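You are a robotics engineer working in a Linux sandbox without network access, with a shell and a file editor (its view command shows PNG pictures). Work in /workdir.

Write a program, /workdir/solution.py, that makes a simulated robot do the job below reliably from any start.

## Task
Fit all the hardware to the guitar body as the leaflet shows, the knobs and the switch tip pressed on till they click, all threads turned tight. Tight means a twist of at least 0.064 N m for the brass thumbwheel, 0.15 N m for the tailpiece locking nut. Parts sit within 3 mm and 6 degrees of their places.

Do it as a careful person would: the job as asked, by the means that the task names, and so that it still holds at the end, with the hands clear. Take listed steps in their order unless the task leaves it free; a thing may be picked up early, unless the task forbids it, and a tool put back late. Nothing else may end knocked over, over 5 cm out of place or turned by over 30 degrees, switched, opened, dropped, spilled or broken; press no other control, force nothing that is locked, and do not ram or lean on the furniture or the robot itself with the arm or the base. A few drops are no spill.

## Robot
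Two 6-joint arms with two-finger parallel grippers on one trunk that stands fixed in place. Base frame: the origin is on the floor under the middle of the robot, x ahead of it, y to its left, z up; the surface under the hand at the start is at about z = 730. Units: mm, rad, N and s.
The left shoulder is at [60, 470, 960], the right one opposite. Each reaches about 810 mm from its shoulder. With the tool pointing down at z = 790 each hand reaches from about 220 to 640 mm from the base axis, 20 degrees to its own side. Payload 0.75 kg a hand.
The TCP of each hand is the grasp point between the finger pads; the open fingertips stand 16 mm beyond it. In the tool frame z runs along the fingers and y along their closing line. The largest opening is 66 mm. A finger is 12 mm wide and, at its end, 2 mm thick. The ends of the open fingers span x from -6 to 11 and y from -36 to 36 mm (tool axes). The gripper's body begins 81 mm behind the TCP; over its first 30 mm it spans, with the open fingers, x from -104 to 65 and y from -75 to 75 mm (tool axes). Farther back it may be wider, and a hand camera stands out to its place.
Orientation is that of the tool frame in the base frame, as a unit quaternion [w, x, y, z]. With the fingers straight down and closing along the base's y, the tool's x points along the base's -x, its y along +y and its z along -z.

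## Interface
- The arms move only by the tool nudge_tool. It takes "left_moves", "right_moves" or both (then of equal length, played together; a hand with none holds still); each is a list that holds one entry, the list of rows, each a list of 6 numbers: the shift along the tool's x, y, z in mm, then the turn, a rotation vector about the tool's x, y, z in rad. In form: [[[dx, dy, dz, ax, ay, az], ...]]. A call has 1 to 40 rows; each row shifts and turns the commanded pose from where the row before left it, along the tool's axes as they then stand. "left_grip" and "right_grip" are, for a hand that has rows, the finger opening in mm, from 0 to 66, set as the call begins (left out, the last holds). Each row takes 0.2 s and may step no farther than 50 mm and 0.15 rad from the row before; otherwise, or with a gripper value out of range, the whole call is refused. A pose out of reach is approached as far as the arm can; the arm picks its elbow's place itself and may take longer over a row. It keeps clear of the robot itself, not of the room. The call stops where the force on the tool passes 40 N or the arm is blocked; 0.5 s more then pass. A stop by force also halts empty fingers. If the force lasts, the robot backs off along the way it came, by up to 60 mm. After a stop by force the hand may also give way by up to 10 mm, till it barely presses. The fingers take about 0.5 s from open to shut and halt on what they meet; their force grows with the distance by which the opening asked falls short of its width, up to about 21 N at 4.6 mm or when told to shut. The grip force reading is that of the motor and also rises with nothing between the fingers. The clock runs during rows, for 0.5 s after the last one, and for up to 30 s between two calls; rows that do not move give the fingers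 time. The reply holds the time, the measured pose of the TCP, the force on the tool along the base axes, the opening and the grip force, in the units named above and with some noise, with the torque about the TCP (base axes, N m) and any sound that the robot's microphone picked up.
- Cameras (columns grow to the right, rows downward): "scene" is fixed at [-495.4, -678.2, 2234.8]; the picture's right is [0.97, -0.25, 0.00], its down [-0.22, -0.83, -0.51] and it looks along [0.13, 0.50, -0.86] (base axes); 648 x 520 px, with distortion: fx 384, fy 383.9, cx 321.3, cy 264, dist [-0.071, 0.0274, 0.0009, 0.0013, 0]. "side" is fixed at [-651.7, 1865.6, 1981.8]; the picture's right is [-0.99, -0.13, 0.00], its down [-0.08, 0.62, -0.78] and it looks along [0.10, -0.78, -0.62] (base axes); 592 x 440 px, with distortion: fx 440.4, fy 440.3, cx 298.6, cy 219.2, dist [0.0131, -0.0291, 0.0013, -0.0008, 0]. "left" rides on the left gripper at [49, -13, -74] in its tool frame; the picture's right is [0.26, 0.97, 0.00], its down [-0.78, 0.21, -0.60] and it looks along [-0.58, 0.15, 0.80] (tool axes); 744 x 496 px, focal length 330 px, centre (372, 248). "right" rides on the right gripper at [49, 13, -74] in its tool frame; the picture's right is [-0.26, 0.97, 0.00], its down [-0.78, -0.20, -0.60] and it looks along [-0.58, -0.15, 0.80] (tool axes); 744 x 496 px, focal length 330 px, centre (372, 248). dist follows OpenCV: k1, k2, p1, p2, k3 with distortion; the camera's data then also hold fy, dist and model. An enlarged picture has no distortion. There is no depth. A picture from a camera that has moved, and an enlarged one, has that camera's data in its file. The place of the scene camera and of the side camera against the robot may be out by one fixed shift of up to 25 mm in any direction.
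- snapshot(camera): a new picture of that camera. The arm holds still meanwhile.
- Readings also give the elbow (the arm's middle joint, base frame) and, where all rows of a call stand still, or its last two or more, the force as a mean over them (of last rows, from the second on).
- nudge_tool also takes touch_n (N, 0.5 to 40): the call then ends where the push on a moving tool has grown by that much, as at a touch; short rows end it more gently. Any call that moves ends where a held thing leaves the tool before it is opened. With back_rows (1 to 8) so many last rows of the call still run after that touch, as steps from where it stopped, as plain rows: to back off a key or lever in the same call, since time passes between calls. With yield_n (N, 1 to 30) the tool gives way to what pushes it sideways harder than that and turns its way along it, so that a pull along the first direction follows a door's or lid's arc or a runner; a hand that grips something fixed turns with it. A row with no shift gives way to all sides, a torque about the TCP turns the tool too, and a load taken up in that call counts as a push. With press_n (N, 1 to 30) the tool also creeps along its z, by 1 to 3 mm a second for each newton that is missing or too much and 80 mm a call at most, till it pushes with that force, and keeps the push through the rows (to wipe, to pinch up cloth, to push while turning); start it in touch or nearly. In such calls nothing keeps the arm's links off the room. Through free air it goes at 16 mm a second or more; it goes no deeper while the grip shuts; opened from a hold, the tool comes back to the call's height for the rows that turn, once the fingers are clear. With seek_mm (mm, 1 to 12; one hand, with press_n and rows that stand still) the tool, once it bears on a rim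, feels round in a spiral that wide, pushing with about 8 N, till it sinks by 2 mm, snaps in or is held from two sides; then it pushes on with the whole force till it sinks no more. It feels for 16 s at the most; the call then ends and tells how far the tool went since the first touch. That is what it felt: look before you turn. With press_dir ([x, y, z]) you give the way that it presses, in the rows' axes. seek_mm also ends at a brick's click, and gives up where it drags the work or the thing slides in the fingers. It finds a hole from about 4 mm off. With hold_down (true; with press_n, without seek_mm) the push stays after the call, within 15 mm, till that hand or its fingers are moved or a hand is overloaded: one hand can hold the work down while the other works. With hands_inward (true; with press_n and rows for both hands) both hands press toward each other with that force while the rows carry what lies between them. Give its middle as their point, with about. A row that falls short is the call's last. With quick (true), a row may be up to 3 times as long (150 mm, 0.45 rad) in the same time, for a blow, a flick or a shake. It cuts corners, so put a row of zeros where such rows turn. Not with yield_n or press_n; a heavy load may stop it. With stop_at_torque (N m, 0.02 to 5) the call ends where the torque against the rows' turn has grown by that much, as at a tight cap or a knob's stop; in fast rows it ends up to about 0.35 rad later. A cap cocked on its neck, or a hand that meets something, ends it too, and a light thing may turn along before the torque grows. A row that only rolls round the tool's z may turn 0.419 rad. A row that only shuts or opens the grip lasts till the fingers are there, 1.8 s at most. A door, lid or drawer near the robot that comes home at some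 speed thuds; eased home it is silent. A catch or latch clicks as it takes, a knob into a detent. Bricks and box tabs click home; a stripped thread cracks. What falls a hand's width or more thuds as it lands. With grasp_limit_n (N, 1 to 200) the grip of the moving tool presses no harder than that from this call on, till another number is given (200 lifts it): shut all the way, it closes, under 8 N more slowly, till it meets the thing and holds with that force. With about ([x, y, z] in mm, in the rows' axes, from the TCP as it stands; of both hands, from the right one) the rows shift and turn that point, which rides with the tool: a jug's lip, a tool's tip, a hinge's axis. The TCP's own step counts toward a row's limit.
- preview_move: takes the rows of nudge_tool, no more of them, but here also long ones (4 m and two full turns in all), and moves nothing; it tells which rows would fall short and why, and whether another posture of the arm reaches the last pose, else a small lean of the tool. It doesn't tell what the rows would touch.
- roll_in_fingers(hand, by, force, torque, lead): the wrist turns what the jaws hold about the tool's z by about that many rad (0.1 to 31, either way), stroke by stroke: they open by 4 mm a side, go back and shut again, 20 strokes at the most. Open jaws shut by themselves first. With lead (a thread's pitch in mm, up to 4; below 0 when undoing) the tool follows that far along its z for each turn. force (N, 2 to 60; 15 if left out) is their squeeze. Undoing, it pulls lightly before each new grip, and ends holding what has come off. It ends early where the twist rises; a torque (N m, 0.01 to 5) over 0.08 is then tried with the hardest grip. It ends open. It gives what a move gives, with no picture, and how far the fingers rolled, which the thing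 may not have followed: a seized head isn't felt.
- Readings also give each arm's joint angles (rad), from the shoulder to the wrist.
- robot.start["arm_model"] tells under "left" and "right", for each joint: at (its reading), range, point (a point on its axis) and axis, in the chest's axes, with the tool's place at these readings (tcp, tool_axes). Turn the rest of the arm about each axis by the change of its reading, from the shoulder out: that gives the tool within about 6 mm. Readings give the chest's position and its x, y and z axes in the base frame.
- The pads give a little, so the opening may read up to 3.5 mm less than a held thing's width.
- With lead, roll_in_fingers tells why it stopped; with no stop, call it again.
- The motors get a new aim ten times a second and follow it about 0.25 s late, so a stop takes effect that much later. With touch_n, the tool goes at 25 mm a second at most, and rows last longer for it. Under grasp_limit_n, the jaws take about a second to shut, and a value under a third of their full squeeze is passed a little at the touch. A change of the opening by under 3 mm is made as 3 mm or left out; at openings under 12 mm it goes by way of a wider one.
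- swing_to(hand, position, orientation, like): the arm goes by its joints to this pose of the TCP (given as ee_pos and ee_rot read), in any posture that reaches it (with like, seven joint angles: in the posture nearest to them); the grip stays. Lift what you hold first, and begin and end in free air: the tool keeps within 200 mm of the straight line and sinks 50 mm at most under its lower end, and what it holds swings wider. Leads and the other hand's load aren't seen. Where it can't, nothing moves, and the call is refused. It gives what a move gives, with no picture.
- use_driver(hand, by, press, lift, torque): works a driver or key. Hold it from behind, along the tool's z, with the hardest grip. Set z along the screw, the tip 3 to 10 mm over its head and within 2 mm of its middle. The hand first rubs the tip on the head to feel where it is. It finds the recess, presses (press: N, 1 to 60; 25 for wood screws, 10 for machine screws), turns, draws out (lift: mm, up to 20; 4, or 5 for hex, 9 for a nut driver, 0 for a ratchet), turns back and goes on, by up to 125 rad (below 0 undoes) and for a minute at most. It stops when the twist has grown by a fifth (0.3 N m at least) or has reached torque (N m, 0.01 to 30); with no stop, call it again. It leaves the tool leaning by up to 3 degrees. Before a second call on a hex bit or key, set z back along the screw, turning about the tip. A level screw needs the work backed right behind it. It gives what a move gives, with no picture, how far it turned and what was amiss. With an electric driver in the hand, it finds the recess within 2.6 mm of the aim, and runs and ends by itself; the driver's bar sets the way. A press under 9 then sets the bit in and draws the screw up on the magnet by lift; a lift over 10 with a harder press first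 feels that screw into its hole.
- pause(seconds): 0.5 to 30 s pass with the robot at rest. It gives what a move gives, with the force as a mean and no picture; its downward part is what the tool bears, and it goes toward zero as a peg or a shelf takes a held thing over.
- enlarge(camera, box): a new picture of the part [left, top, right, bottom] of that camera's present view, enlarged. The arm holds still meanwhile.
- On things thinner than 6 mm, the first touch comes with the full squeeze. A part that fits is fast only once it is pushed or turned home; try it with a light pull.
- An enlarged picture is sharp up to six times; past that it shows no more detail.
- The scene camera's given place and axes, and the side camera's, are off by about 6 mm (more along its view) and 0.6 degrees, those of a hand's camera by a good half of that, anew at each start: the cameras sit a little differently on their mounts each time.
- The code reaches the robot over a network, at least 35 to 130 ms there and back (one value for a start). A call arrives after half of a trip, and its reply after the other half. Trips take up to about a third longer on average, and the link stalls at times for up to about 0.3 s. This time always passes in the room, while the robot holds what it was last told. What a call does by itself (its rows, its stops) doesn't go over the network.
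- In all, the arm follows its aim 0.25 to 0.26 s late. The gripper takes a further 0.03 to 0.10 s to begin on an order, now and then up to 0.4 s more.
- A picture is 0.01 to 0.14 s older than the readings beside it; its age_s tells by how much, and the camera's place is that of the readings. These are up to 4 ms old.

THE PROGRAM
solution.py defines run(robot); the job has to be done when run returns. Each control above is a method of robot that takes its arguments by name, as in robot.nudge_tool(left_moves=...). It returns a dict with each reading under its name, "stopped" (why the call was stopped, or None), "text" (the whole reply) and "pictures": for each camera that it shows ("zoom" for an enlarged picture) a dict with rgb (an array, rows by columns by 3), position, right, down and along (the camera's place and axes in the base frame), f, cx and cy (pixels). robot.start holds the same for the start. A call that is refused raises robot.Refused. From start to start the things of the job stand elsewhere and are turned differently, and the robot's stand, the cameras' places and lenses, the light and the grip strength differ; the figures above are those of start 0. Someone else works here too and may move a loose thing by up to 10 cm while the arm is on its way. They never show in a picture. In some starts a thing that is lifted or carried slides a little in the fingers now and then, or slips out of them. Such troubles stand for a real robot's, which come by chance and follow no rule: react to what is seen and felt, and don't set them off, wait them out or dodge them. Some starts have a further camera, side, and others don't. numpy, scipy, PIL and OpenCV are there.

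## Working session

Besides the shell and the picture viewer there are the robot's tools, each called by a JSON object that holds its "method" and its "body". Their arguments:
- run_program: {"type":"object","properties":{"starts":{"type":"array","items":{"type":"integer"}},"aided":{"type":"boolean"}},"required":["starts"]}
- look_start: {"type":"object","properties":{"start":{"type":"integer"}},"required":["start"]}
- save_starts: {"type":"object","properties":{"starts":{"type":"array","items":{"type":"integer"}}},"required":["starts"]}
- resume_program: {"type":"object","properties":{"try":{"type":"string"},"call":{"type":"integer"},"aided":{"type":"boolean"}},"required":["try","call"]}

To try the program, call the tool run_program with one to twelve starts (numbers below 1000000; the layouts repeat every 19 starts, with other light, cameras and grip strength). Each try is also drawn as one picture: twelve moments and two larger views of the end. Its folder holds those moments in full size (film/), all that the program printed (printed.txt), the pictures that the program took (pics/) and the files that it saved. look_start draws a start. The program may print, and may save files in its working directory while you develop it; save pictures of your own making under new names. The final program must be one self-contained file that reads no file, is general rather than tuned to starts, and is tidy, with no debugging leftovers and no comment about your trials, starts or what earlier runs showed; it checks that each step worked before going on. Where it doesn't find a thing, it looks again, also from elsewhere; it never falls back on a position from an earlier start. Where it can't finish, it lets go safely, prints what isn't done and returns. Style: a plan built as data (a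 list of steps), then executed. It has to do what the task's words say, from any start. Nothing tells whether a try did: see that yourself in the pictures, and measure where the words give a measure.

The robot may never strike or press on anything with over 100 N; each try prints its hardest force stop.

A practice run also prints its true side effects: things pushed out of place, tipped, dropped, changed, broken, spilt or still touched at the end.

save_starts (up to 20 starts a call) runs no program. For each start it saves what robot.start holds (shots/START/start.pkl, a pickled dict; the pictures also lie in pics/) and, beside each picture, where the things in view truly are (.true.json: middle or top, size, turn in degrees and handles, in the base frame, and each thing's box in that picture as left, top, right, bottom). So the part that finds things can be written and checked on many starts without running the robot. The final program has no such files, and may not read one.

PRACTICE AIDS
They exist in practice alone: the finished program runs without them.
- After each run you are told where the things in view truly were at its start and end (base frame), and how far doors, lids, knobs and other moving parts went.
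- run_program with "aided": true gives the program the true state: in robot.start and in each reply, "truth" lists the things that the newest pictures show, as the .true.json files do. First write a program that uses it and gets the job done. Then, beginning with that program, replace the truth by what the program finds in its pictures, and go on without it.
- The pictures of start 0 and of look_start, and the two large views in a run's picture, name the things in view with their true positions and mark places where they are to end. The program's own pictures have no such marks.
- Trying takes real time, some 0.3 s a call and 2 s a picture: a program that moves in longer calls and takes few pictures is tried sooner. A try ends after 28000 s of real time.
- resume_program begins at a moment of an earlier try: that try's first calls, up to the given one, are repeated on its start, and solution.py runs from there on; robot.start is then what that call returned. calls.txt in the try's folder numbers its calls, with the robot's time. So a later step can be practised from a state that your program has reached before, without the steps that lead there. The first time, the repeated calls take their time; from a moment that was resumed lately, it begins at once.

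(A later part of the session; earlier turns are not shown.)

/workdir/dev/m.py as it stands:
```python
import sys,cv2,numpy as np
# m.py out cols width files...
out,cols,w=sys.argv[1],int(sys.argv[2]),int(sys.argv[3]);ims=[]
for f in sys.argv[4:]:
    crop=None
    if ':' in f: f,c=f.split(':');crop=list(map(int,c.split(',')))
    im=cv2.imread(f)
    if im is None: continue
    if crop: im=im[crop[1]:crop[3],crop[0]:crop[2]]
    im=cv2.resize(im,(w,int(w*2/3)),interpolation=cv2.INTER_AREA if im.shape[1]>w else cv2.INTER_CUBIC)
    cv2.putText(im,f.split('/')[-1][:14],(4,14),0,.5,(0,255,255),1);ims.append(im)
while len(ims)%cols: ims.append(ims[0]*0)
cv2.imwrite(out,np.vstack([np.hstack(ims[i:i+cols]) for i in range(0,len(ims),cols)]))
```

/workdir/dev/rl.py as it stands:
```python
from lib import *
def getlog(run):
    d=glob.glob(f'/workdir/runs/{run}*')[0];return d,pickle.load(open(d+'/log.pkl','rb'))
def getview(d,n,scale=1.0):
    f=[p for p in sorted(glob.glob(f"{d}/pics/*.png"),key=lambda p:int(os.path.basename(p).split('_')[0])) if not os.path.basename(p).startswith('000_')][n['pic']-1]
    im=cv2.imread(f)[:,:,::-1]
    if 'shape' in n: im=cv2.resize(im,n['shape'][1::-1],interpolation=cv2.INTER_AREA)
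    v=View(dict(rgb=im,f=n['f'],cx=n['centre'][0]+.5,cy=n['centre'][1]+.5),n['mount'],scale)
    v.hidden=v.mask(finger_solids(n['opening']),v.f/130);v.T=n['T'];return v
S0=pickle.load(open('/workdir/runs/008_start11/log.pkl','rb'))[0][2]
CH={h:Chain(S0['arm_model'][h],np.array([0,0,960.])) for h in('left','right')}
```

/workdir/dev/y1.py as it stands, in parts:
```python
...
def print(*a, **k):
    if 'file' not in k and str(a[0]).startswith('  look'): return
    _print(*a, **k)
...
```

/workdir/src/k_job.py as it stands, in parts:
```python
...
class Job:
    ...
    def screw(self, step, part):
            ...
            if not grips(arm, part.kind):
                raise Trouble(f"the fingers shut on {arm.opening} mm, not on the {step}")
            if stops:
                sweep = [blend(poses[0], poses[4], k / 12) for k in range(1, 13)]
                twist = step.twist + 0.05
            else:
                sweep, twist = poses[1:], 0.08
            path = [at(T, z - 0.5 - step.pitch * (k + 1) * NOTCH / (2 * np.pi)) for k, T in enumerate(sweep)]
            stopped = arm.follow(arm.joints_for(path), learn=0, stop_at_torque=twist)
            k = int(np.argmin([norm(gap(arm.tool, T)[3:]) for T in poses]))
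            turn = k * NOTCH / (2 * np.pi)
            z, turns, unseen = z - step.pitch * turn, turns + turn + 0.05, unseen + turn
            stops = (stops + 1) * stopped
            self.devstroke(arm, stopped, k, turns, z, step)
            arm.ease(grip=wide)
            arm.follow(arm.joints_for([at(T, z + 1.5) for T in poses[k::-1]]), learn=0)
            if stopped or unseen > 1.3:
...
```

```bash
cd /workdir; sed -i 's/            stopped = arm.follow(arm.joints_for(path), learn=0, stop_at_torque=twist)/            stopped = bool(arm.follow(arm.joints_for(path), learn=0, stop_at_torque=twist))/' src/k_job.py; cat > dev/d.sh <<'E'
#!/bin/bash
# d.sh run [from] [to]: the detail log without routine looks
grep -v "look [lr] p.*sup \(0.[789]\|1.\)" /workdir/runs/$1/detail.txt | sed 's/\.0\([],]\)/\1/g; s/, /,/g' | cut -c1-${4:-150} | sed -n "${2:-1},${3:-200}p"
E
chmod +x dev/d.sh; dev/d.sh 026_start155 1 90
```

```text
[2 4s] STEP switch tip at (88,-134)
[31 79s]   identify [-22.1,277.6,2.6] ->  locking nut [-19.1,276,6.3] [0,-0,1] 0.76 [None,0.01]
[31 79s]  SEARCH [('knob',[-62,388,-1],0.94),('piece',[129,290,13],0.88),('knob',[-77,234,8],0.87),('knob',[-179,193,4],0.87),('knob',[-129,255,7],0.8
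[50 126s]  SEARCH [('round',[101,-258,12],0.96),('round',[101,-334,12],0.94),('shim',[-121,-351,4],0.9),('ickup',[-9,-334,10],0.87),('ickup',[-9,-258,
[57 154s]   identify [61.5,396.7,-3.9] ->  switch tip [61.6,396.9,-3.1] [0.52,0.85,-0.02] 0.59 [0.01,None]
[57 154s]  PICK switch tip [61.6,396.9,-3.1] left tilt -9 cost 6.6
[61 165s]   seen switch tip [61,395.8,-3] [-0.53,-0.85,0.02] merit 0.59 p 30
[62 167s]   reach [-0.4,0.7,0.1] n 1
[65 171s]   reach [1.1,-0,0.4] n 1
[68 174s]   hold [0,0.3,-2.1] [0.1,4.4,-0.6] sup 0.89 w 10.1 p 31
[68 174s]  STAGE [-118.7,116.4,47.5] [-0.17,-0.98,0] tilt -6
[73 181s]   hold [0.4,0.3,0.1] [-0.1,-5.1,0.4] sup 0.72 w 10.1 p 33
[74 183s]    bring [-118.7,116.4,51.5] miss [1.2,-0.5,-1.2] z 50.3 F [-9,10,2] 
[75 185s]    bring [-118.7,116.4,46.3] miss [1.8,-0.9,3.2] z 49.5 F [8,-10,4] 
[80 196s]  PICK switch tip [-118.2,108.1,47.5] right tilt 45 cost 4.1
[84 202s]   seen switch tip [-119.3,109.3,47] [-0.16,-0.99,0.01] merit 0.86 p 35
[85 204s]   reach [-0.2,-0.6,-0.1] n 1
[88 208s]   reach [-1.1,0.3,0.4] n 1
[91 211s]   hold [-1.7,-0.4,1.9] [0,7.2,0] sup 0.74 w 9.7 p 36
[91 211s]  INSERT tilt -38
[96 222s]   hold [-0.3,0.3,-3.2] [0.1,-7.2,0.1] sup 0.82 w 9.7 p 38
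[97 224s]    bring [88,-134,62] miss [-2.7,-0.1,-3.4] z 58.6 F [14,6,-6] 
[98 226s]    bring [88,-134,55.8] miss [0.4,0.2,2.2] z 58.0 F [-12,-7,7] 
[99 227s]    bring [88,-134,67] miss [-1.1,0.1,-2.1] z 64.9 F [4,3,-7] 
[100 229s]    bring [88,-134,62] miss [-1,-0.3,-2.1] z 59.9 F [-7,-2,4] 
[101 230s]    bring [88,-134,55.8] miss [0.2,-0,1.9] z 57.7 F [-8,-3,6] 
[102 232s]    bring [88,-134,55] miss [0.5,-0.2,2] z 57.0 F [-7,-3,6] 
[103 232s]   hold [0.2,0.1,-0.3] [-0.1,-0.1,-0.1] sup 0.81 w 9.7 p 39
[104 234s]    bring [88,-134,53.4] miss [0.7,0.1,3.7] z 57.1 F [-2,-1,6] 
[105 235s]    press 10 [88.2,-134.2,55.3] F [1,2,10] 
[106 237s]    press 15 [87.8,-135.6,53.6] F [4,3,13] 
[107 238s]    press 20 [87.4,-136.8,53.1] F [8,5,16] 
[118 265s]   reach [1.6,0.1,2.4] n 4
[121 271s]    HEARD : snap
[121 271s]    press 24 [88.4,-134.8,63.2] F [11,5,24] CLICK
[123 274s]   tamp [88,-134,64] 24 -> 63.2
[126 276s]   measure [-0.1,0.1,1.5] [0.9,-1.1,0] sup 0.96 False p 42
[126 276s] RECOVER the switch tip at (88,-134) doesn't click home
[127 277s] STEP switch tip at (88,-134)
[130 278s]   measure [-0.1,0.1,1.5] [0.8,-1.1,0] sup 0.96 True p 44
[130 278s] STEP white knob at (-92,32)
[132 288s]  PICK knob [-179.3,192.7,3.6] left tilt 5 cost 2.3
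[136 293s]   seen knob [-179.2,192.4,2.8] [-0.41,0.02,0.91] merit 0.70 p 46
[137 295s]   reach [0.2,0.1,-2] n 1
[140 298s]   reach [0.3,-0.4,-0.2] n 1
[143 302s]   hold [-0.1,0.3,-0.2] [0.2,-2.8,0.1] sup 0.76 w 22.7 p 47
[143 302s]  INSERT tilt -23
[148 310s]   hold [-0.3,0,0.3] [0.2,-0.2,0.1] sup 0.72 w 22.7 p 49
[149 312s]    bring [-92,32,57] miss [-0.4,-1.6,2.5] z 59.5 F [-12,10,1] 
[150 314s]    bring [-92,32,50.8] miss [-0.5,-0.5,1.6] z 52.4 F [0,0,5] 
[151 315s]    bring [-92,32,50] miss [-0.2,-0.2,2.1] z 52.1 F [0,-0,2] 
[152 315s]   hold [-0.1,-0.2,-0.2] [0.5,-0.8,0.2] sup 0.68 w 22.7 p 50
[153 317s]    bring [-92,32,48.3] miss [-0.5,0.3,-1.8] z 46.5 F [-9,7,2] 
[154 319s]    bring [-92,32,44.3] miss [-0.2,-0.4,1.6] z 45.9 F [1,-1,6] 
[155 320s]    bring [-92,32,43.4] miss [-0.2,-0.4,2.4] z 45.8 F [-7,7,6] 
[156 321s]    HEARD : snap
[156 321s]    press 10 [-92.1,32.1,44.6] F [-4,0,14] CLICK
[162 327s]   measure [-0.1,0.1,0.3] [0.3,-0,0] sup 0.83 True p 52
[162 327s] STEP black knob at (-88,96)
[162 327s]  PICK knob [-76.9,234,7.8] left tilt -5 cost 2.1
[167 337s]   seen knob [-77.1,234,7.7] [0,0,1] merit 0.78 p 54
[168 339s]   reach [0.6,0.1,1.5] n 1
[171 343s]   reach [-0.1,0,-0.1] n 1
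[174 346s]   hold [-0.4,0.2,0.7] [-0.2,-0.4,-0] sup 0.90 w 22.7 p 55
[174 346s]  INSERT tilt -6
[179 354s]   hold [-0.2,0.1,0.5] [-0.1,0.2,-0] sup 0.85 w 22.7 p 57
[180 356s]    bring [-88,96,57] miss [0.6,-1.1,0.8] z 57.8 F [2,-0,4] 
[181 358s]    bring [-88,96,50.8] miss [0.2,-0,0.8] z 51.6 F [-0,1,5] 
[182 360s]    bring [-88,96,50] miss [-0.2,-0,-0.4] z 49.6 F [0,-0,-3] 
[183 360s]   hold [-0,-0.1,0] [0.3,-0,0] sup 0.87 w 22.7 p 58
[184 362s]    bring [-88,96,45.6] miss [0.3,0.1,-0.1] z 45.5 F [-6,5,2] 
[185 363s]    bring [-88,96,43.4] miss [0.2,0.2,1.9] z 45.3 F [5,-3,2] 
[186 364s]    press 10 [-87.5,96.7,45.2] F [-7,5,14] 
[187 366s]    HEARD : snap
[187 366s]    press 15 [-87.8,96.3,43.9] F [2,-4,19] CLICK
[193 371s]   measure [-0.1,-0,0.1] [-0.5,0.5,0.2] sup 0.72 True p 60
```

```bash
cd /workdir; dev/d.sh 026_start159 4 62; echo; dev/d.sh 026_start158 2 60 190
```

```text
[53 149s]   identify [-122.4,328.1,5.7] ->  switch tip [-122.3,328.2,6.1] [0.76,0.65,-0.01] 0.69 [0.01,0.3]
[53 149s]  PICK switch tip [-122.3,328.2,6.1] left tilt -35 cost 5.6
[57 164s]   seen switch tip [-123,327.9,5.4] [-0.75,-0.66,-0.01] merit 0.73 p 27
[58 166s]   reach [-1.8,0.3,-0.9] n 1
[61 170s]   reach [0.1,-1.5,0.3] n 1
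[64 173s]   hold [-0,-0,-0.4] [0,0.1,-0] sup 0.85 w 9.7 p 28
[64 173s]  INSERT tilt 55
[69 182s]   hold [0.4,-0.6,-0.7] [-0.1,-0.3,0.2] sup 0.85 w 9.7 p 30
[70 184s]    bring [88,-134,62] miss [0.5,1.1,-0.9] z 61.1 F [-12,10,3] 
[71 186s]    bring [88,-134,55.8] miss [0.2,-0.7,2.9] z 58.7 F [-5,3,4] 
[72 187s]    bring [88,-134,67] miss [0,0.7,-2.4] z 64.6 F [9,-7,-6] 
[73 189s]    bring [88,-134,62] miss [-0.1,-0.4,1.6] z 63.6 F [0,1,3] 
[74 191s]    bring [88,-134,55.8] miss [0.2,-0.4,2.8] z 58.6 F [-12,9,6] 
[75 192s]    bring [88,-134,67] miss [0.3,0.2,-0.4] z 66.6 F [12,-8,-6] 
[77 192s]   hold [-0.2,0.4,0.4] [0.3,0.2,-0.4] sup 0.89 w 9.7 p 32
[78 194s]    bring [88,-134,62] miss [-0.8,0.7,-1.3] z 60.7 F [2,-1,3] 
[79 195s]    bring [88,-134,55.8] miss [0.3,-0.7,2.2] z 58.0 F [-12,8,6] 
[80 197s]    bring [88,-134,67] miss [0.2,0.1,-0.9] z 66.1 F [13,-9,-7] 
[81 198s]    bring [88,-134,62] miss [2,0.3,2.5] z 64.5 F [2,-0,3] 
[82 200s]    bring [88,-134,55.8] miss [0.4,-0.8,2.9] z 58.7 F [-8,7,7] 
[83 202s]    bring [88,-134,67] miss [-1.1,0.2,-2.6] z 64.4 F [5,-5,-6] 
[85 202s]   hold [-0.5,0,0.6] [0.1,-1.9,-0.2] sup 0.99 w 9.7 p 34
[86 203s]    bring [89.3,-134,62] miss [-1.4,1.6,-1.7] z 60.3 F [-13,8,4] 
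[87 205s]    bring [89.3,-134,55.8] miss [-0.8,-0.8,2.3] z 58.1 F [-12,9,5] 
[88 206s]    bring [88,-134,67] miss [-1.9,1.3,-4.7] z 62.3 F [12,-9,-7] 
[89 207s]    bring [86.7,-134,62] miss [-0.6,1.1,-2.7] z 59.3 F [1,0,3] 
[90 209s]    bring [86.7,-134,55.8] miss [1.6,-0,2.4] z 58.2 F [1,0,5] 
[91 210s]    bring [88,-134,67] miss [0,-0.7,-1.7] z 65.3 F [3,-2,-6] 
[93 210s]   hold [-1.3,0.1,1.3] [0,-6.6,-0] sup 1.00 w 9.7 p 36
[94 212s]    bring [88.6,-132.9,62] miss [-1.8,-1.2,-1.1] z 60.9 F [-12,10,4] 
[95 214s]    bring [88.6,-132.9,55.8] miss [0,-1.4,2.7] z 58.5 F [-6,4,4] 
[96 215s]    bring [88,-134,67] miss [-2,1.1,-3.2] z 63.8 F [15,-11,-6] 
[97 216s]    bring [87.4,-135.1,62] miss [-0.8,1,-0.8] z 61.2 F [-9,8,4] 
[98 218s]    bring [87.4,-135.1,55.8] miss [1.4,0.8,2.1] z 57.9 F [-13,10,4] 
[99 220s]    bring [88,-134,67] miss [-2,1.2,-0.7] z 66.3 F [-1,1,-5] 
[101 220s]   hold [-0.8,0.1,0.5] [-0.1,-4.8,0.1] sup 0.90 w 9.7 p 38
[102 221s]    bring [87.4,-132.9,62] miss [-1.2,0.7,-1.5] z 60.5 F [-14,11,2] 
[103 223s]    bring [87.4,-132.9,55.8] miss [0.4,-0.6,3.2] z 59.0 F [-13,11,4] 
[104 224s]    bring [88,-134,67] miss [-0.8,0.6,-0.2] z 66.8 F [1,-1,-5] 
[105 226s]    bring [88.6,-135.1,62] miss [-0.3,0.6,-2.3] z 59.7 F [-14,10,3] 
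[106 227s]    bring [88.6,-135.1,55.8] miss [0.2,-0.3,1.4] z 57.2 F [-11,7,5] 
[107 228s]    bring [88,-134,55] miss [0.6,-1.3,2.7] z 57.7 F [18,-15,-4] 
[108 228s]   hold [-0.5,0.4,1.7] [0.1,2.4,-0.1] sup 0.88 w 9.7 p 39
[109 230s]    bring [88,-134,52.7] miss [1.3,-2.6,5.3] z 58.0 F [16,-14,-4] 
[110 232s]    press 10 [88.6,-133.2,54.3] F [-4,0,14] 
[111 233s]    press 15 [88.5,-129.6,51.6] F [-1,-3,18] 
[113 236s] RECOVER the left arm was stopped: stopped in row 4 (left hand): the force on the tool passed its limit at 40 N (the readings are from after
[115 238s] STEP switch tip at (88,-134)
[125 266s]   identify [93.5,-126.6,53.1] ->  thumbwheel [86.4,-132.6,56.9] [-0.74,-0.21,0.64] 0.11 [None,0.08]
[131 282s]   identify [86.4,-132.6,56.9] ->  thumbwheel [84.1,-137.5,52.6] [0.36,-0.32,0.88] 0.15 [None,0.17]
[138 295s]   identify [45.4,42.2,51.3] -> white knob [46,42.1,55.5] [0.86,0.5,-0.05] 0.14 [0.02,None]
[144 307s]   identify [46,42.1,55.5] ->  thumbwheel [40.8,50.9,63] [0.59,0.42,0.69] 0.12 [None,0.26]
[144 307s]  SEARCH [('h tip',[99,-161,47],0.63)] missing []
[151 323s]   identify [99.4,-161.3,47.4] ->  switch tip [99.3,-161.2,47.8] [0.99,0.15,-0.01] 0.71 [0.38,None]
[151 323s]  PICK switch tip [99.3,-161.2,47.8] right tilt -20 cost 6.9
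[156 344s]   seen switch tip [99.3,-161.1,47.4] [0.99,0.15,-0.01] merit 0.59 p 62
[157 346s]   reach [-0.3,-1.1,-1.2] n 1
[160 350s]   reach [-0.2,-0.9,0.3] n 1
[163 353s]   hold [-0.3,0,0.1] [0.2,-0.9,-0.5] sup 0.69 w 9.7 p 63

[32 96s]   identify [-6.1,332.1,6] ->  locking nut [-6.1,332,6.4] [0,-0.01,1] 0.76 [None,0]
[32 96s]  SEARCH [('knob',[-147,340,8],0.92),('piece',[129,290,13],0.92),('knob',[-76,388,-1],0.9),('wheel',[33,340,10],0.88),('knob',[-180,215,3],0.87),('knob',[31,387,-2],0.86),('h tip',[-
[53 134s]  SEARCH [('ickup',[4,-260,10],1.0),('round',[101,-258,11],0.95),('round',[101,-334,11],0.92),('ickup',[2,-388,5],0.92),('shim',[-91,-273,4],0.77),('shim',[-98,-361,5],0.66)] missin
[53 134s]  PICK switch tip [-185.8,156.5,-1] right tilt -25 cost 2.8
[57 155s]   seen switch tip [-185,155.2,-1] [0.01,-0.01,1] merit 0.50 p 27
[60 176s]  PICK switch tip [-185,155.2,-1] left tilt 50 cost 8.2
[64 183s]   seen switch tip [-181.3,161.6,-1] [-0.01,0.01,-1] merit 0.08 p 29
[64 183s] RECOVER the switch tip isn't at [-185.  155.   -1.]
[66 185s] STEP switch tip at (88,-134)
[77 219s]   identify [28.8,48.5,51.6] ->  switch tip [32.1,44.5,60.3] [0.94,0.09,-0.32] 0.26 [0.19,None]
[84 238s]   identify [32.1,44.5,60.3] ->  thumbwheel [35.1,49.8,51.6] [0.28,-0.37,0.89] 0.14 [None,0.21]
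[84 238s]  SEARCH [('h tip',[-186,157,-2],0.82)] missing []
[86 241s]  PICK switch tip [-185.6,156.7,-1.5] right tilt -20 cost 3.0
[91 255s]   seen switch tip [-185.3,155.9,-1.5] [0,0.01,1] merit 0.48 p 41
[94 274s]  PICK switch tip [-185.3,155.9,-1.5] left tilt 50 cost 8.2
[98 288s] RECOVER the left arm was stopped: stopped in row 3 (left hand): the force on the tool passed its limit at 40 N (the readings are from after the stop); the commanded pose is now the
[99 289s] STEP switch tip at (88,-134)
[99 289s]  PICK switch tip [-185.3,155.9,-1.5] left tilt 50 cost 8.2
[103 303s]   seen switch tip [-185.5,156.5,-1.6] [-0,-0.01,-1] merit 0.77 p 43
[103 303s] RECOVER the switch tip isn't at [-185.  156.   -2.]
[105 306s] STEP switch tip at (88,-134)
[116 336s]   identify [28.7,48.6,51.6] ->  thumbwheel [26.4,49.2,62.3] [-0.61,0.37,0.7] 0.07 [None,0.12]
[123 353s]   identify [26.4,49.2,62.3] ->  thumbwheel [36.3,45.6,48] [0.08,0.08,0.99] 0.14 [None,0.23]
[123 353s]  SEARCH [('h tip',[-186,157,-2],0.76)] missing []
[124 358s]  PICK switch tip [-185.8,156.6,-1.5] right tilt -20 cost 2.9
[129 372s]   seen switch tip [-185.4,156.1,-1.5] [0.01,0,1] merit 0.45 p 55
[132 392s]  PICK switch tip [-185.4,156.1,-1.5] left tilt 50 cost 8.2
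[136 401s]   seen switch tip [-180.8,163.9,-1.4] [-0.01,-0,-1] merit 0.07 p 57
[136 401s] RECOVER the switch tip isn't at [-185.  156.   -2.]
[138 403s] STEP switch tip at (88,-134)
[149 434s]   identify [29,48.5,51.6] ->  thumbwheel [33.2,49.8,58.2] [-0.56,0.45,0.69] 0.07 [None,0.07]
[156 450s]   identify [33.2,49.8,58.2] ->  thumbwheel [36.1,50.5,48.9] [0.31,-0.57,0.76] 0.19 [None,0.3]
[156 450s]  SEARCH [('h tip',[-186,157,-1],0.82)] missing []
[157 455s]  PICK switch tip [-185.6,156.7,-1.3] right tilt -25 cost 2.8
[162 468s]   seen switch tip [-185,155.4,-1.3] [0.01,0,1] merit 0.53 p 69
[165 486s]  PICK switch tip [-185,155.4,-1.3] left tilt 50 cost 8.2
[169 495s]   seen switch tip [-181.1,162,-1.3] [-0.01,0,-1] merit 0.09 p 71
[169 495s] RECOVER the switch tip isn't at [-185.  155.   -1.]
```

```bash
cd /workdir/runs/026_start159; python3 /workdir/dev/m.py /tmp/m.jpg 4 400 027seen.jpg 028hold.jpg 030hold.jpg 032hold.jpg 034hold.jpg 036hold.jpg 038hold.jpg 039hold.jpg ../026_start158/027seen.jpg ../026_start158/029seen.jpg ../026_start158/043seen.jpg ../026_start158/057seen.jpg ../026_start155/031hold.jpg ../026_start155/036hold.jpg ../026_start155/038hold.jpg ../026_start155/039hold.jpg; cd ..; grep -n -A3 "tilt 50" 026_start158/detail.txt | cut -c1-140; /workdir/dev/d.sh 026_start159 63 100
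```

```text
31:[60 176s]  PICK switch tip [-185.0, 155.2, -1.0] left tilt 50 cost 8.2
32-[63 183s]   look l p 28 sup 0.81 n 181 [0.0, 0.1, 0.8] sd [0.25, 0.22, 0.21] 
33-[64 183s]   seen switch tip [-181.3, 161.6, -1.0] [-0.01, 0.01, -1.0] merit 0.08 p 29
34-[64 183s] RECOVER the switch tip isn't at [-185.  155.   -1.]
--
48:[94 274s]  PICK switch tip [-185.3, 155.9, -1.5] left tilt 50 cost 8.2
49-[98 288s] RECOVER the left arm was stopped: stopped in row 3 (left hand): the force on the tool passed its limit at 40 N (the readings ar
50-[99 289s] STEP switch tip at (88, -134)
51:[99 289s]  PICK switch tip [-185.3, 155.9, -1.5] left tilt 50 cost 8.2
52-[102 303s]   look l p 42 sup 0.88 n 163 [-0.1, -0.9, 0.0] sd [0.19, 0.18, 0.21] 
53-[103 303s]   seen switch tip [-185.5, 156.5, -1.6] [-0.0, -0.01, -1.0] merit 0.77 p 43
54-[103 303s] RECOVER the switch tip isn't at [-185.  156.   -2.]
--
68:[132 392s]  PICK switch tip [-185.4, 156.1, -1.5] left tilt 50 cost 8.2
69-[135 401s]   look l p 56 sup 0.81 n 166 [-0.2, -0.3, 0.6] sd [0.27, 0.21, 0.21] 
70-[136 401s]   seen switch tip [-180.8, 163.9, -1.4] [-0.01, -0.0, -1.0] merit 0.07 p 57
71-[136 401s] RECOVER the switch tip isn't at [-185.  156.   -2.]
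--
85:[165 486s]  PICK switch tip [-185.0, 155.4, -1.3] left tilt 50 cost 8.2
86-[168 495s]   look l p 70 sup 0.81 n 183 [-0.1, 0.0, 0.4] sd [0.26, 0.24, 0.23] 
87-[169 495s]   seen switch tip [-181.1, 162.0, -1.3] [-0.01, 0.0, -1.0] merit 0.09 p 71
88-[169 495s] RECOVER the switch tip isn't at [-185.  155.   -1.]
[163 353s]  STAGE [-116.3,-206.8,5.5] [-0.77,0.64,0] tilt -21
[169 368s]   hold [-0.9,-0.2,2.4] [-0,0.4,0] sup 0.74 w 9.7 p 65
[170 370s]    bring [-116.3,-206.8,9.5] miss [0.5,1.3,0.9] z 10.4 F [-2,-2,4] 
[171 372s]    bring [-116.3,-206.8,6.4] miss [0.2,-0.2,0.1] z 6.5 F [-3,-2,3] 
[172 374s]    bring [-116.3,-206.8,3.5] miss [0.7,0.5,-0.1] z 3.4 F [0,0,3] 
[175 378s]  PICK switch tip [-121.3,-201.5,5.5] right tilt 45 cost 3.9
[180 386s]   seen switch tip [-121.2,-202,5] [-0.76,0.65,0.01] merit 0.79 p 67
[181 388s]   reach [-0.2,0.4,0.1] n 1
[184 391s]   reach [0.4,0.5,0.6] n 1
[187 395s]   hold [0.2,-0.1,-0.7] [0,-0,0] sup 0.77 w 9.7 p 68
[187 395s]  INSERT tilt -45
[192 404s]   hold [0.2,0.1,-0.2] [-0,0.5,-0] sup 0.83 w 9.7 p 70
[193 406s]    bring [88,-134,62] miss [-0.7,0.1,-0.3] z 61.7 F [-6,-3,4] 
[194 408s]    bring [88,-134,55.8] miss [0.1,0.2,2.6] z 58.4 F [-5,-3,6] 
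[195 409s]    bring [88,-134,67] miss [0.7,-0.6,0.3] z 67.3 F [10,6,-6] 
[196 410s]    bring [88,-134,62] miss [0.4,0,1.2] z 63.2 F [-2,-2,4] 
[197 412s]    bring [88,-134,55.8] miss [-0.1,0.1,2.3] z 58.1 F [-9,-6,5] 
[198 414s]    bring [88,-134,67] miss [-1.3,-1,-2.7] z 64.3 F [4,3,-6] 
[200 414s]   hold [0,0,0] [-0,0.1,-0] sup 0.82 w 9.7 p 72
[201 415s]    bring [88,-134,62] miss [0.8,-0.1,1.2] z 63.2 F [-3,-2,3] 
[202 418s]    bring [88,-134,55.8] miss [-0.1,0.2,2.4] z 58.2 F [-2,-0,6] 
[203 419s]    bring [88,-134,67] miss [0.3,-0,-1.4] z 65.6 F [6,4,-6] 
[204 420s]    bring [88,-134,62] miss [1.8,0.4,1.8] z 63.8 F [0,-1,4] 
[205 422s]    bring [88,-134,55.8] miss [0.3,0.3,1.9] z 57.7 F [-6,-2,4] 
[206 424s]    bring [88,-134,55] miss [0.3,0.3,2.3] z 57.3 F [-8,-4,4] 
[207 424s]   hold [0,-0,-0.3] [0,-0.8,0] sup 0.82 w 9.7 p 73
[208 426s]    bring [88,-134,53.6] miss [0.2,0.4,3.7] z 57.3 F [0,-0,7] 
[209 427s]    press 10 [87.7,-135.5,53.4] F [4,6,11] 
[210 428s]    press 15 [87.9,-136.3,52.9] F [3,5,17] 
[211 430s]    press 20 [88.3,-141.2,48.5] F [4,7,17] 
[219 442s]   reach [0.1,0.1,1.6] n 1
[222 447s]    press 24 [89.3,-135.5,67.1] F [10,10,26] 
[224 450s]   tamp [88,-134,64] 24 -> 67.1
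[228 454s]   reach [-0.5,0.2,1.3] n 1
[231 460s]    press 32 [87.4,-135.5,65.4] F [4,7,30] 
[233 463s]   tamp [88,-134,64] 32 -> 65.4
[236 464s]   measure [-0.3,-0,1.5] [1.4,3.2,-0] sup 0.67 True p 77
[236 464s] RECOVER the switch tip at (88,-134) doesn't click home
```

View /tmp/m.jpg

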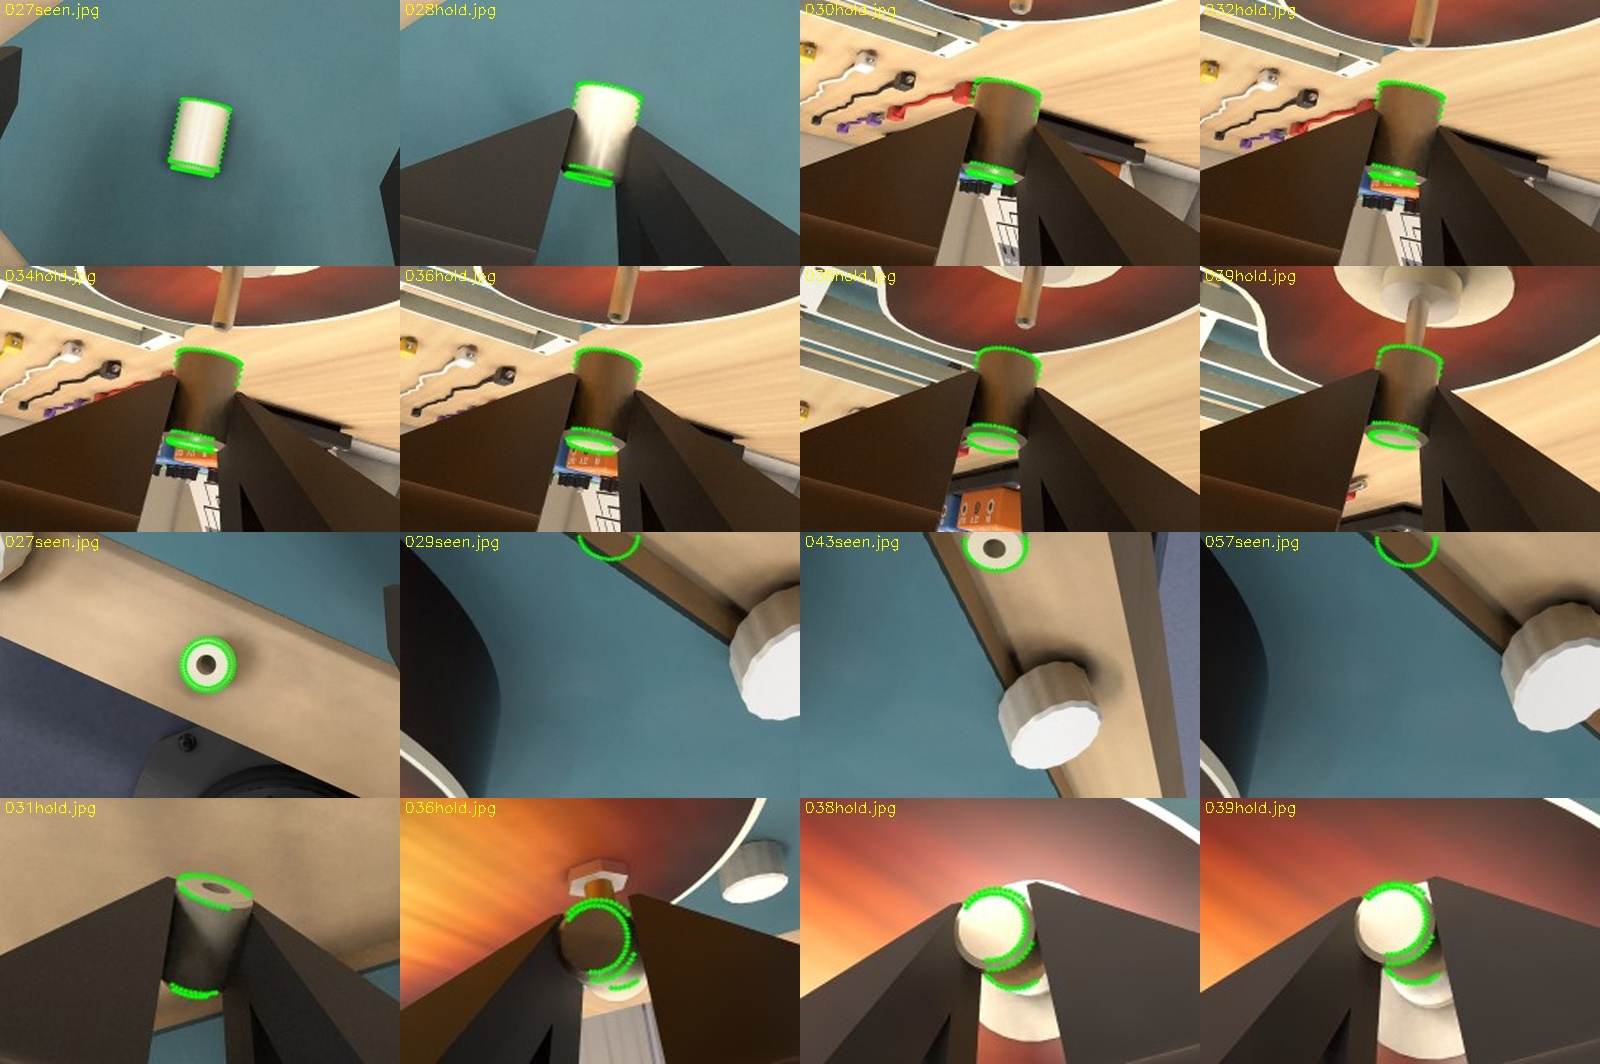

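```bash
cd /workdir/runs/026_start159; /workdir/dev/d.sh 026_start159 101 140; ls *meas.jpg film; python3 /workdir/dev/m.py /tmp/m.jpg 3 530 077meas.jpg 079meas.jpg ../026_start155/042meas.jpg $(ls pics/*.png | sort -t/ -k2 -n | sed -n '78,80p')
```

```text
[237 465s] STEP switch tip at (88,-134)
[242 470s]   reach [-0.3,-0.7,-0.6] n 2
[245 475s]    HEARD : snap
[245 475s]    press 24 [87.1,-140.3,60.1] F [-1,2,23] CLICK
[247 479s]   tamp [88,-134,64] 24 -> 60.1
[250 480s]   measure [0.1,0.2,2.2] [0.4,3.5,0] sup 0.65 False p 80
[250 480s] RECOVER the switch tip at (88,-134) doesn't click home
[251 481s] STEP switch tip at (88,-134)
[254 482s]   measure [0.2,0.2,3.6] [0.5,3.8,0] sup 0.65 False p 82
[254 482s] RECOVER the switch tip at (88,-134) doesn't click home
[255 483s] STEP switch tip at (88,-134)
[258 484s]   measure [0.2,0.2,3.9] [0.8,3.6,0] sup 0.63 False p 84
[258 484s] RECOVER the switch tip at (88,-134) doesn't click home
077meas.jpg
080meas.jpg
082meas.jpg
084meas.jpg

film:
00_0s.png
01_23s.png
02_50s.png
03_87s.png
04_107s.png
05_147s.png
06_191s.png
07_226s.png
08_275s.png
09_338s.png
10_426s.png
11_484s.png[ WARN:0@0.016] global loadsave.cpp:275 findDecoder imread_('079meas.jpg'): can't open/read file: check file path/integrity
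```

View /tmp/m.jpg

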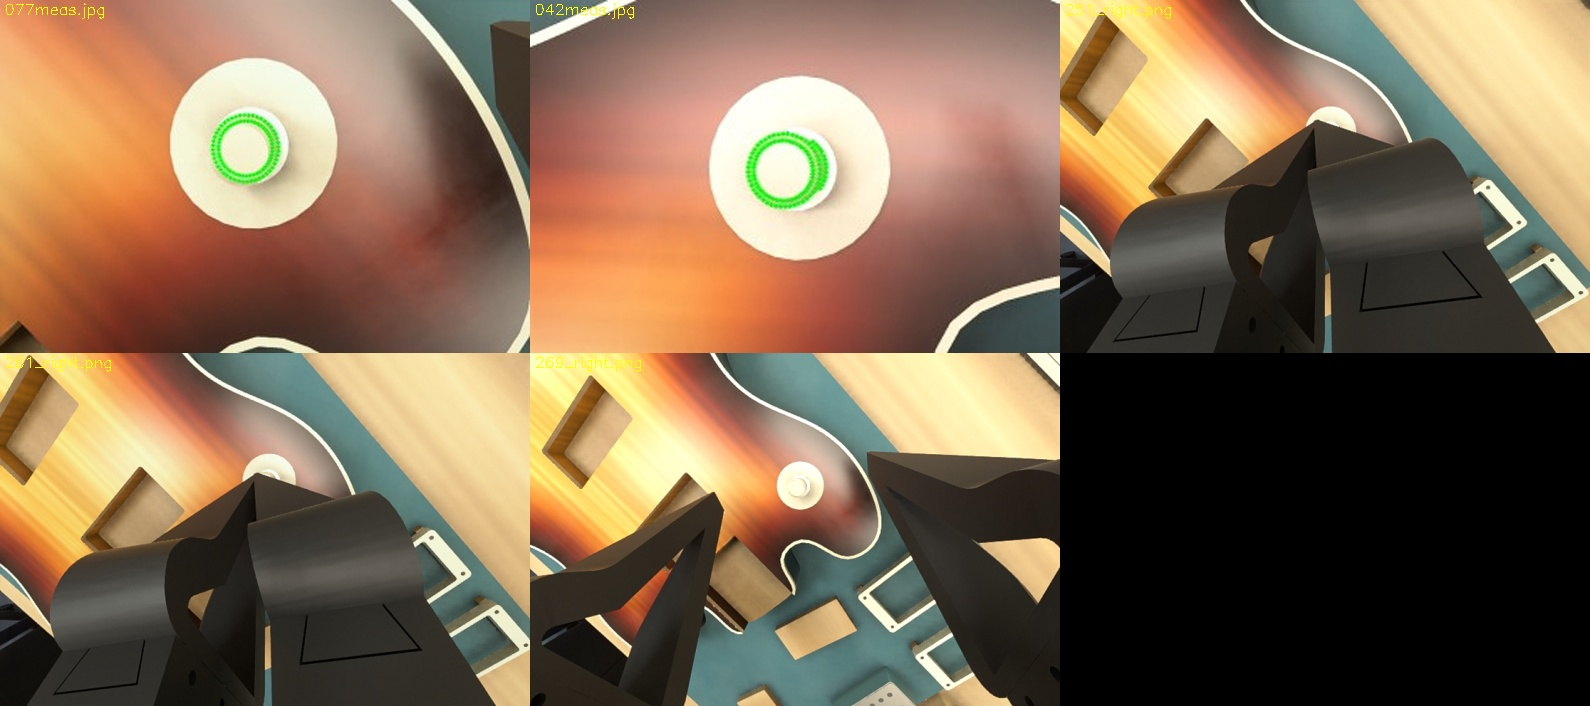

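```bash
cd /workdir/dev; export PYTHONPATH=$PYTHONPATH:.; cat > calls.py <<'E'
from rl import *
import sys
d,L=getlog(sys.argv[1]);a,b=int(sys.argv[2]),int(sys.argv[3])
for e in L:
    if e[0]=='call' and a<=e[1]<=b:
        r=e[4]; s='left' if 'left_moves' in e[3] or e[3].get('hand')=='left' else 'right'
        if 'left_ee_pos' in r: print(e[1],e[2][:5],s[0],len(e[3].get(s+'_moves',[[]])[0]),'g',e[3].get(s+'_grip'),r[s+'_ee_pos'],'F',r[s+'_contact_force'],r[s+'_gripper_width'],np.round(r[s+'_joint angles'],2),(r.get('stopped') or '')[:40])
    if e[0]=='follow' and a<=e[1]['call']<=b and len(sys.argv)>4: print('     ->',e[1]['path'][-1],'miss',e[1]['miss'][:3])
E
python3 calls.py 026_start158 94 104 1; python3 calls.py 026_start158 60 64 1; ls ../runs/026_start158/film; python3 m.py /tmp/m.jpg 2 760 ../runs/026_start158/film/0[4-7]*
```

```text
94 nudge r 7 g None [299.8, -400.1, 1007.7] F [7.1, 3.7, 1.7] 66.0 [ 0.28 -0.35  0.    2.1   0.    1.38  0.28] 
     -> [ 0.28 -0.34  2.12  0.    1.36  0.28] miss [ 0.31  0.24 -7.59]
95 nudge l 40 g 66.0 [564.9, 415.1, 888.9] F [-14.6, 0.4, -1.0] 66.0 [0.07 0.66 0.   1.15 0.11 1.4  0.71] 
96 nudge l 36 g 66.0 [615.0, 379.0, 870.7] F [-7.5, 1.2, 2.4] 66.0 [0.08 1.18 0.   0.25 0.25 1.89 1.81] 
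     -> [-1.35  0.64  1.63  0.64  1.51 -2.51] miss [-358.36 -230.94  -29.73]
97 nudge l 40 g None [627.3, 404.3, 878.5] F [0.7, -0.5, 3.4] 66.0 [0.   1.15 0.   0.3  0.35 1.83 1.8 ] stopped in row 3 (left hand): the force 
98 swing l 0 g None [626.4, 403.9, 878.8] F [-12.8, 0.1, 0.0] 66.0 [0.   1.14 0.   0.32 0.35 1.82 1.8 ] 
99 nudge l 1 g 66.0 [627.6, 404.0, 880.9] F [-13.6, -1.3, -0.2] 66.0 [0.   1.14 0.   0.31 0.35 1.82 1.8 ] 
100 nudge l 20 g 66.0 [255.7, 141.5, 838.3] F [3.3, -9.9, -4.2] 66.0 [ 1.35  0.64  0.    1.63 -0.64  1.5   2.5 ] 
     -> [-1.35  0.64  1.63  0.64  1.51 -2.51] miss [-1.42  0.32  2.83]
101 nudge l 9 g None [254.6, 141.1, 823.1] F [0.1, 2.6, 2.5] 66.0 [ 1.35  0.68  0.    1.64 -0.64  1.47  2.52] 
     -> [-1.35  0.78  1.62  0.64  1.4  -2.58] miss [ -0.31   0.71 -43.85]
104 nudge l 1 g 66.0 [254.6, 141.0, 823.0] F [-0.6, 3.0, 3.3] 66.0 [ 1.35  0.68  0.    1.64 -0.64  1.47  2.52] 
60 nudge r 3 g None [300.9, -398.7, 1007.8] F [6.5, 1.9, 1.4] 66.0 [ 0.28 -0.34  0.    2.1   0.    1.38  0.29] 
     -> [ 0.28 -0.34  2.12  0.    1.36  0.28] miss [-0.94 -1.11 -7.69]
61 nudge l 24 g 66.0 [249.2, 144.8, 840.9] F [0.0, 7.3, 2.7] 66.0 [ 1.45  0.46  0.    1.99 -0.94  1.15  2.37] 
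     -> [-1.45  0.46  1.99  0.94  1.16 -2.38] miss [ 0.86 -0.55  1.21]
62 nudge l 9 g None [249.1, 145.3, 829.2] F [0.3, 4.1, 3.7] 66.0 [ 1.45  0.49  0.    1.99 -0.95  1.14  2.4 ] 
     -> [-1.45  0.63  1.98  1.    1.07 -2.52] miss [  0.85  -0.96 -48.57]
00_0s.png
01_25s.png
02_57s.png
03_103s.png
04_122s.png
05_166s.png
06_208s.png
07_252s.png
08_303s.png
09_367s.png
10_433s.png
11_496s.png
```

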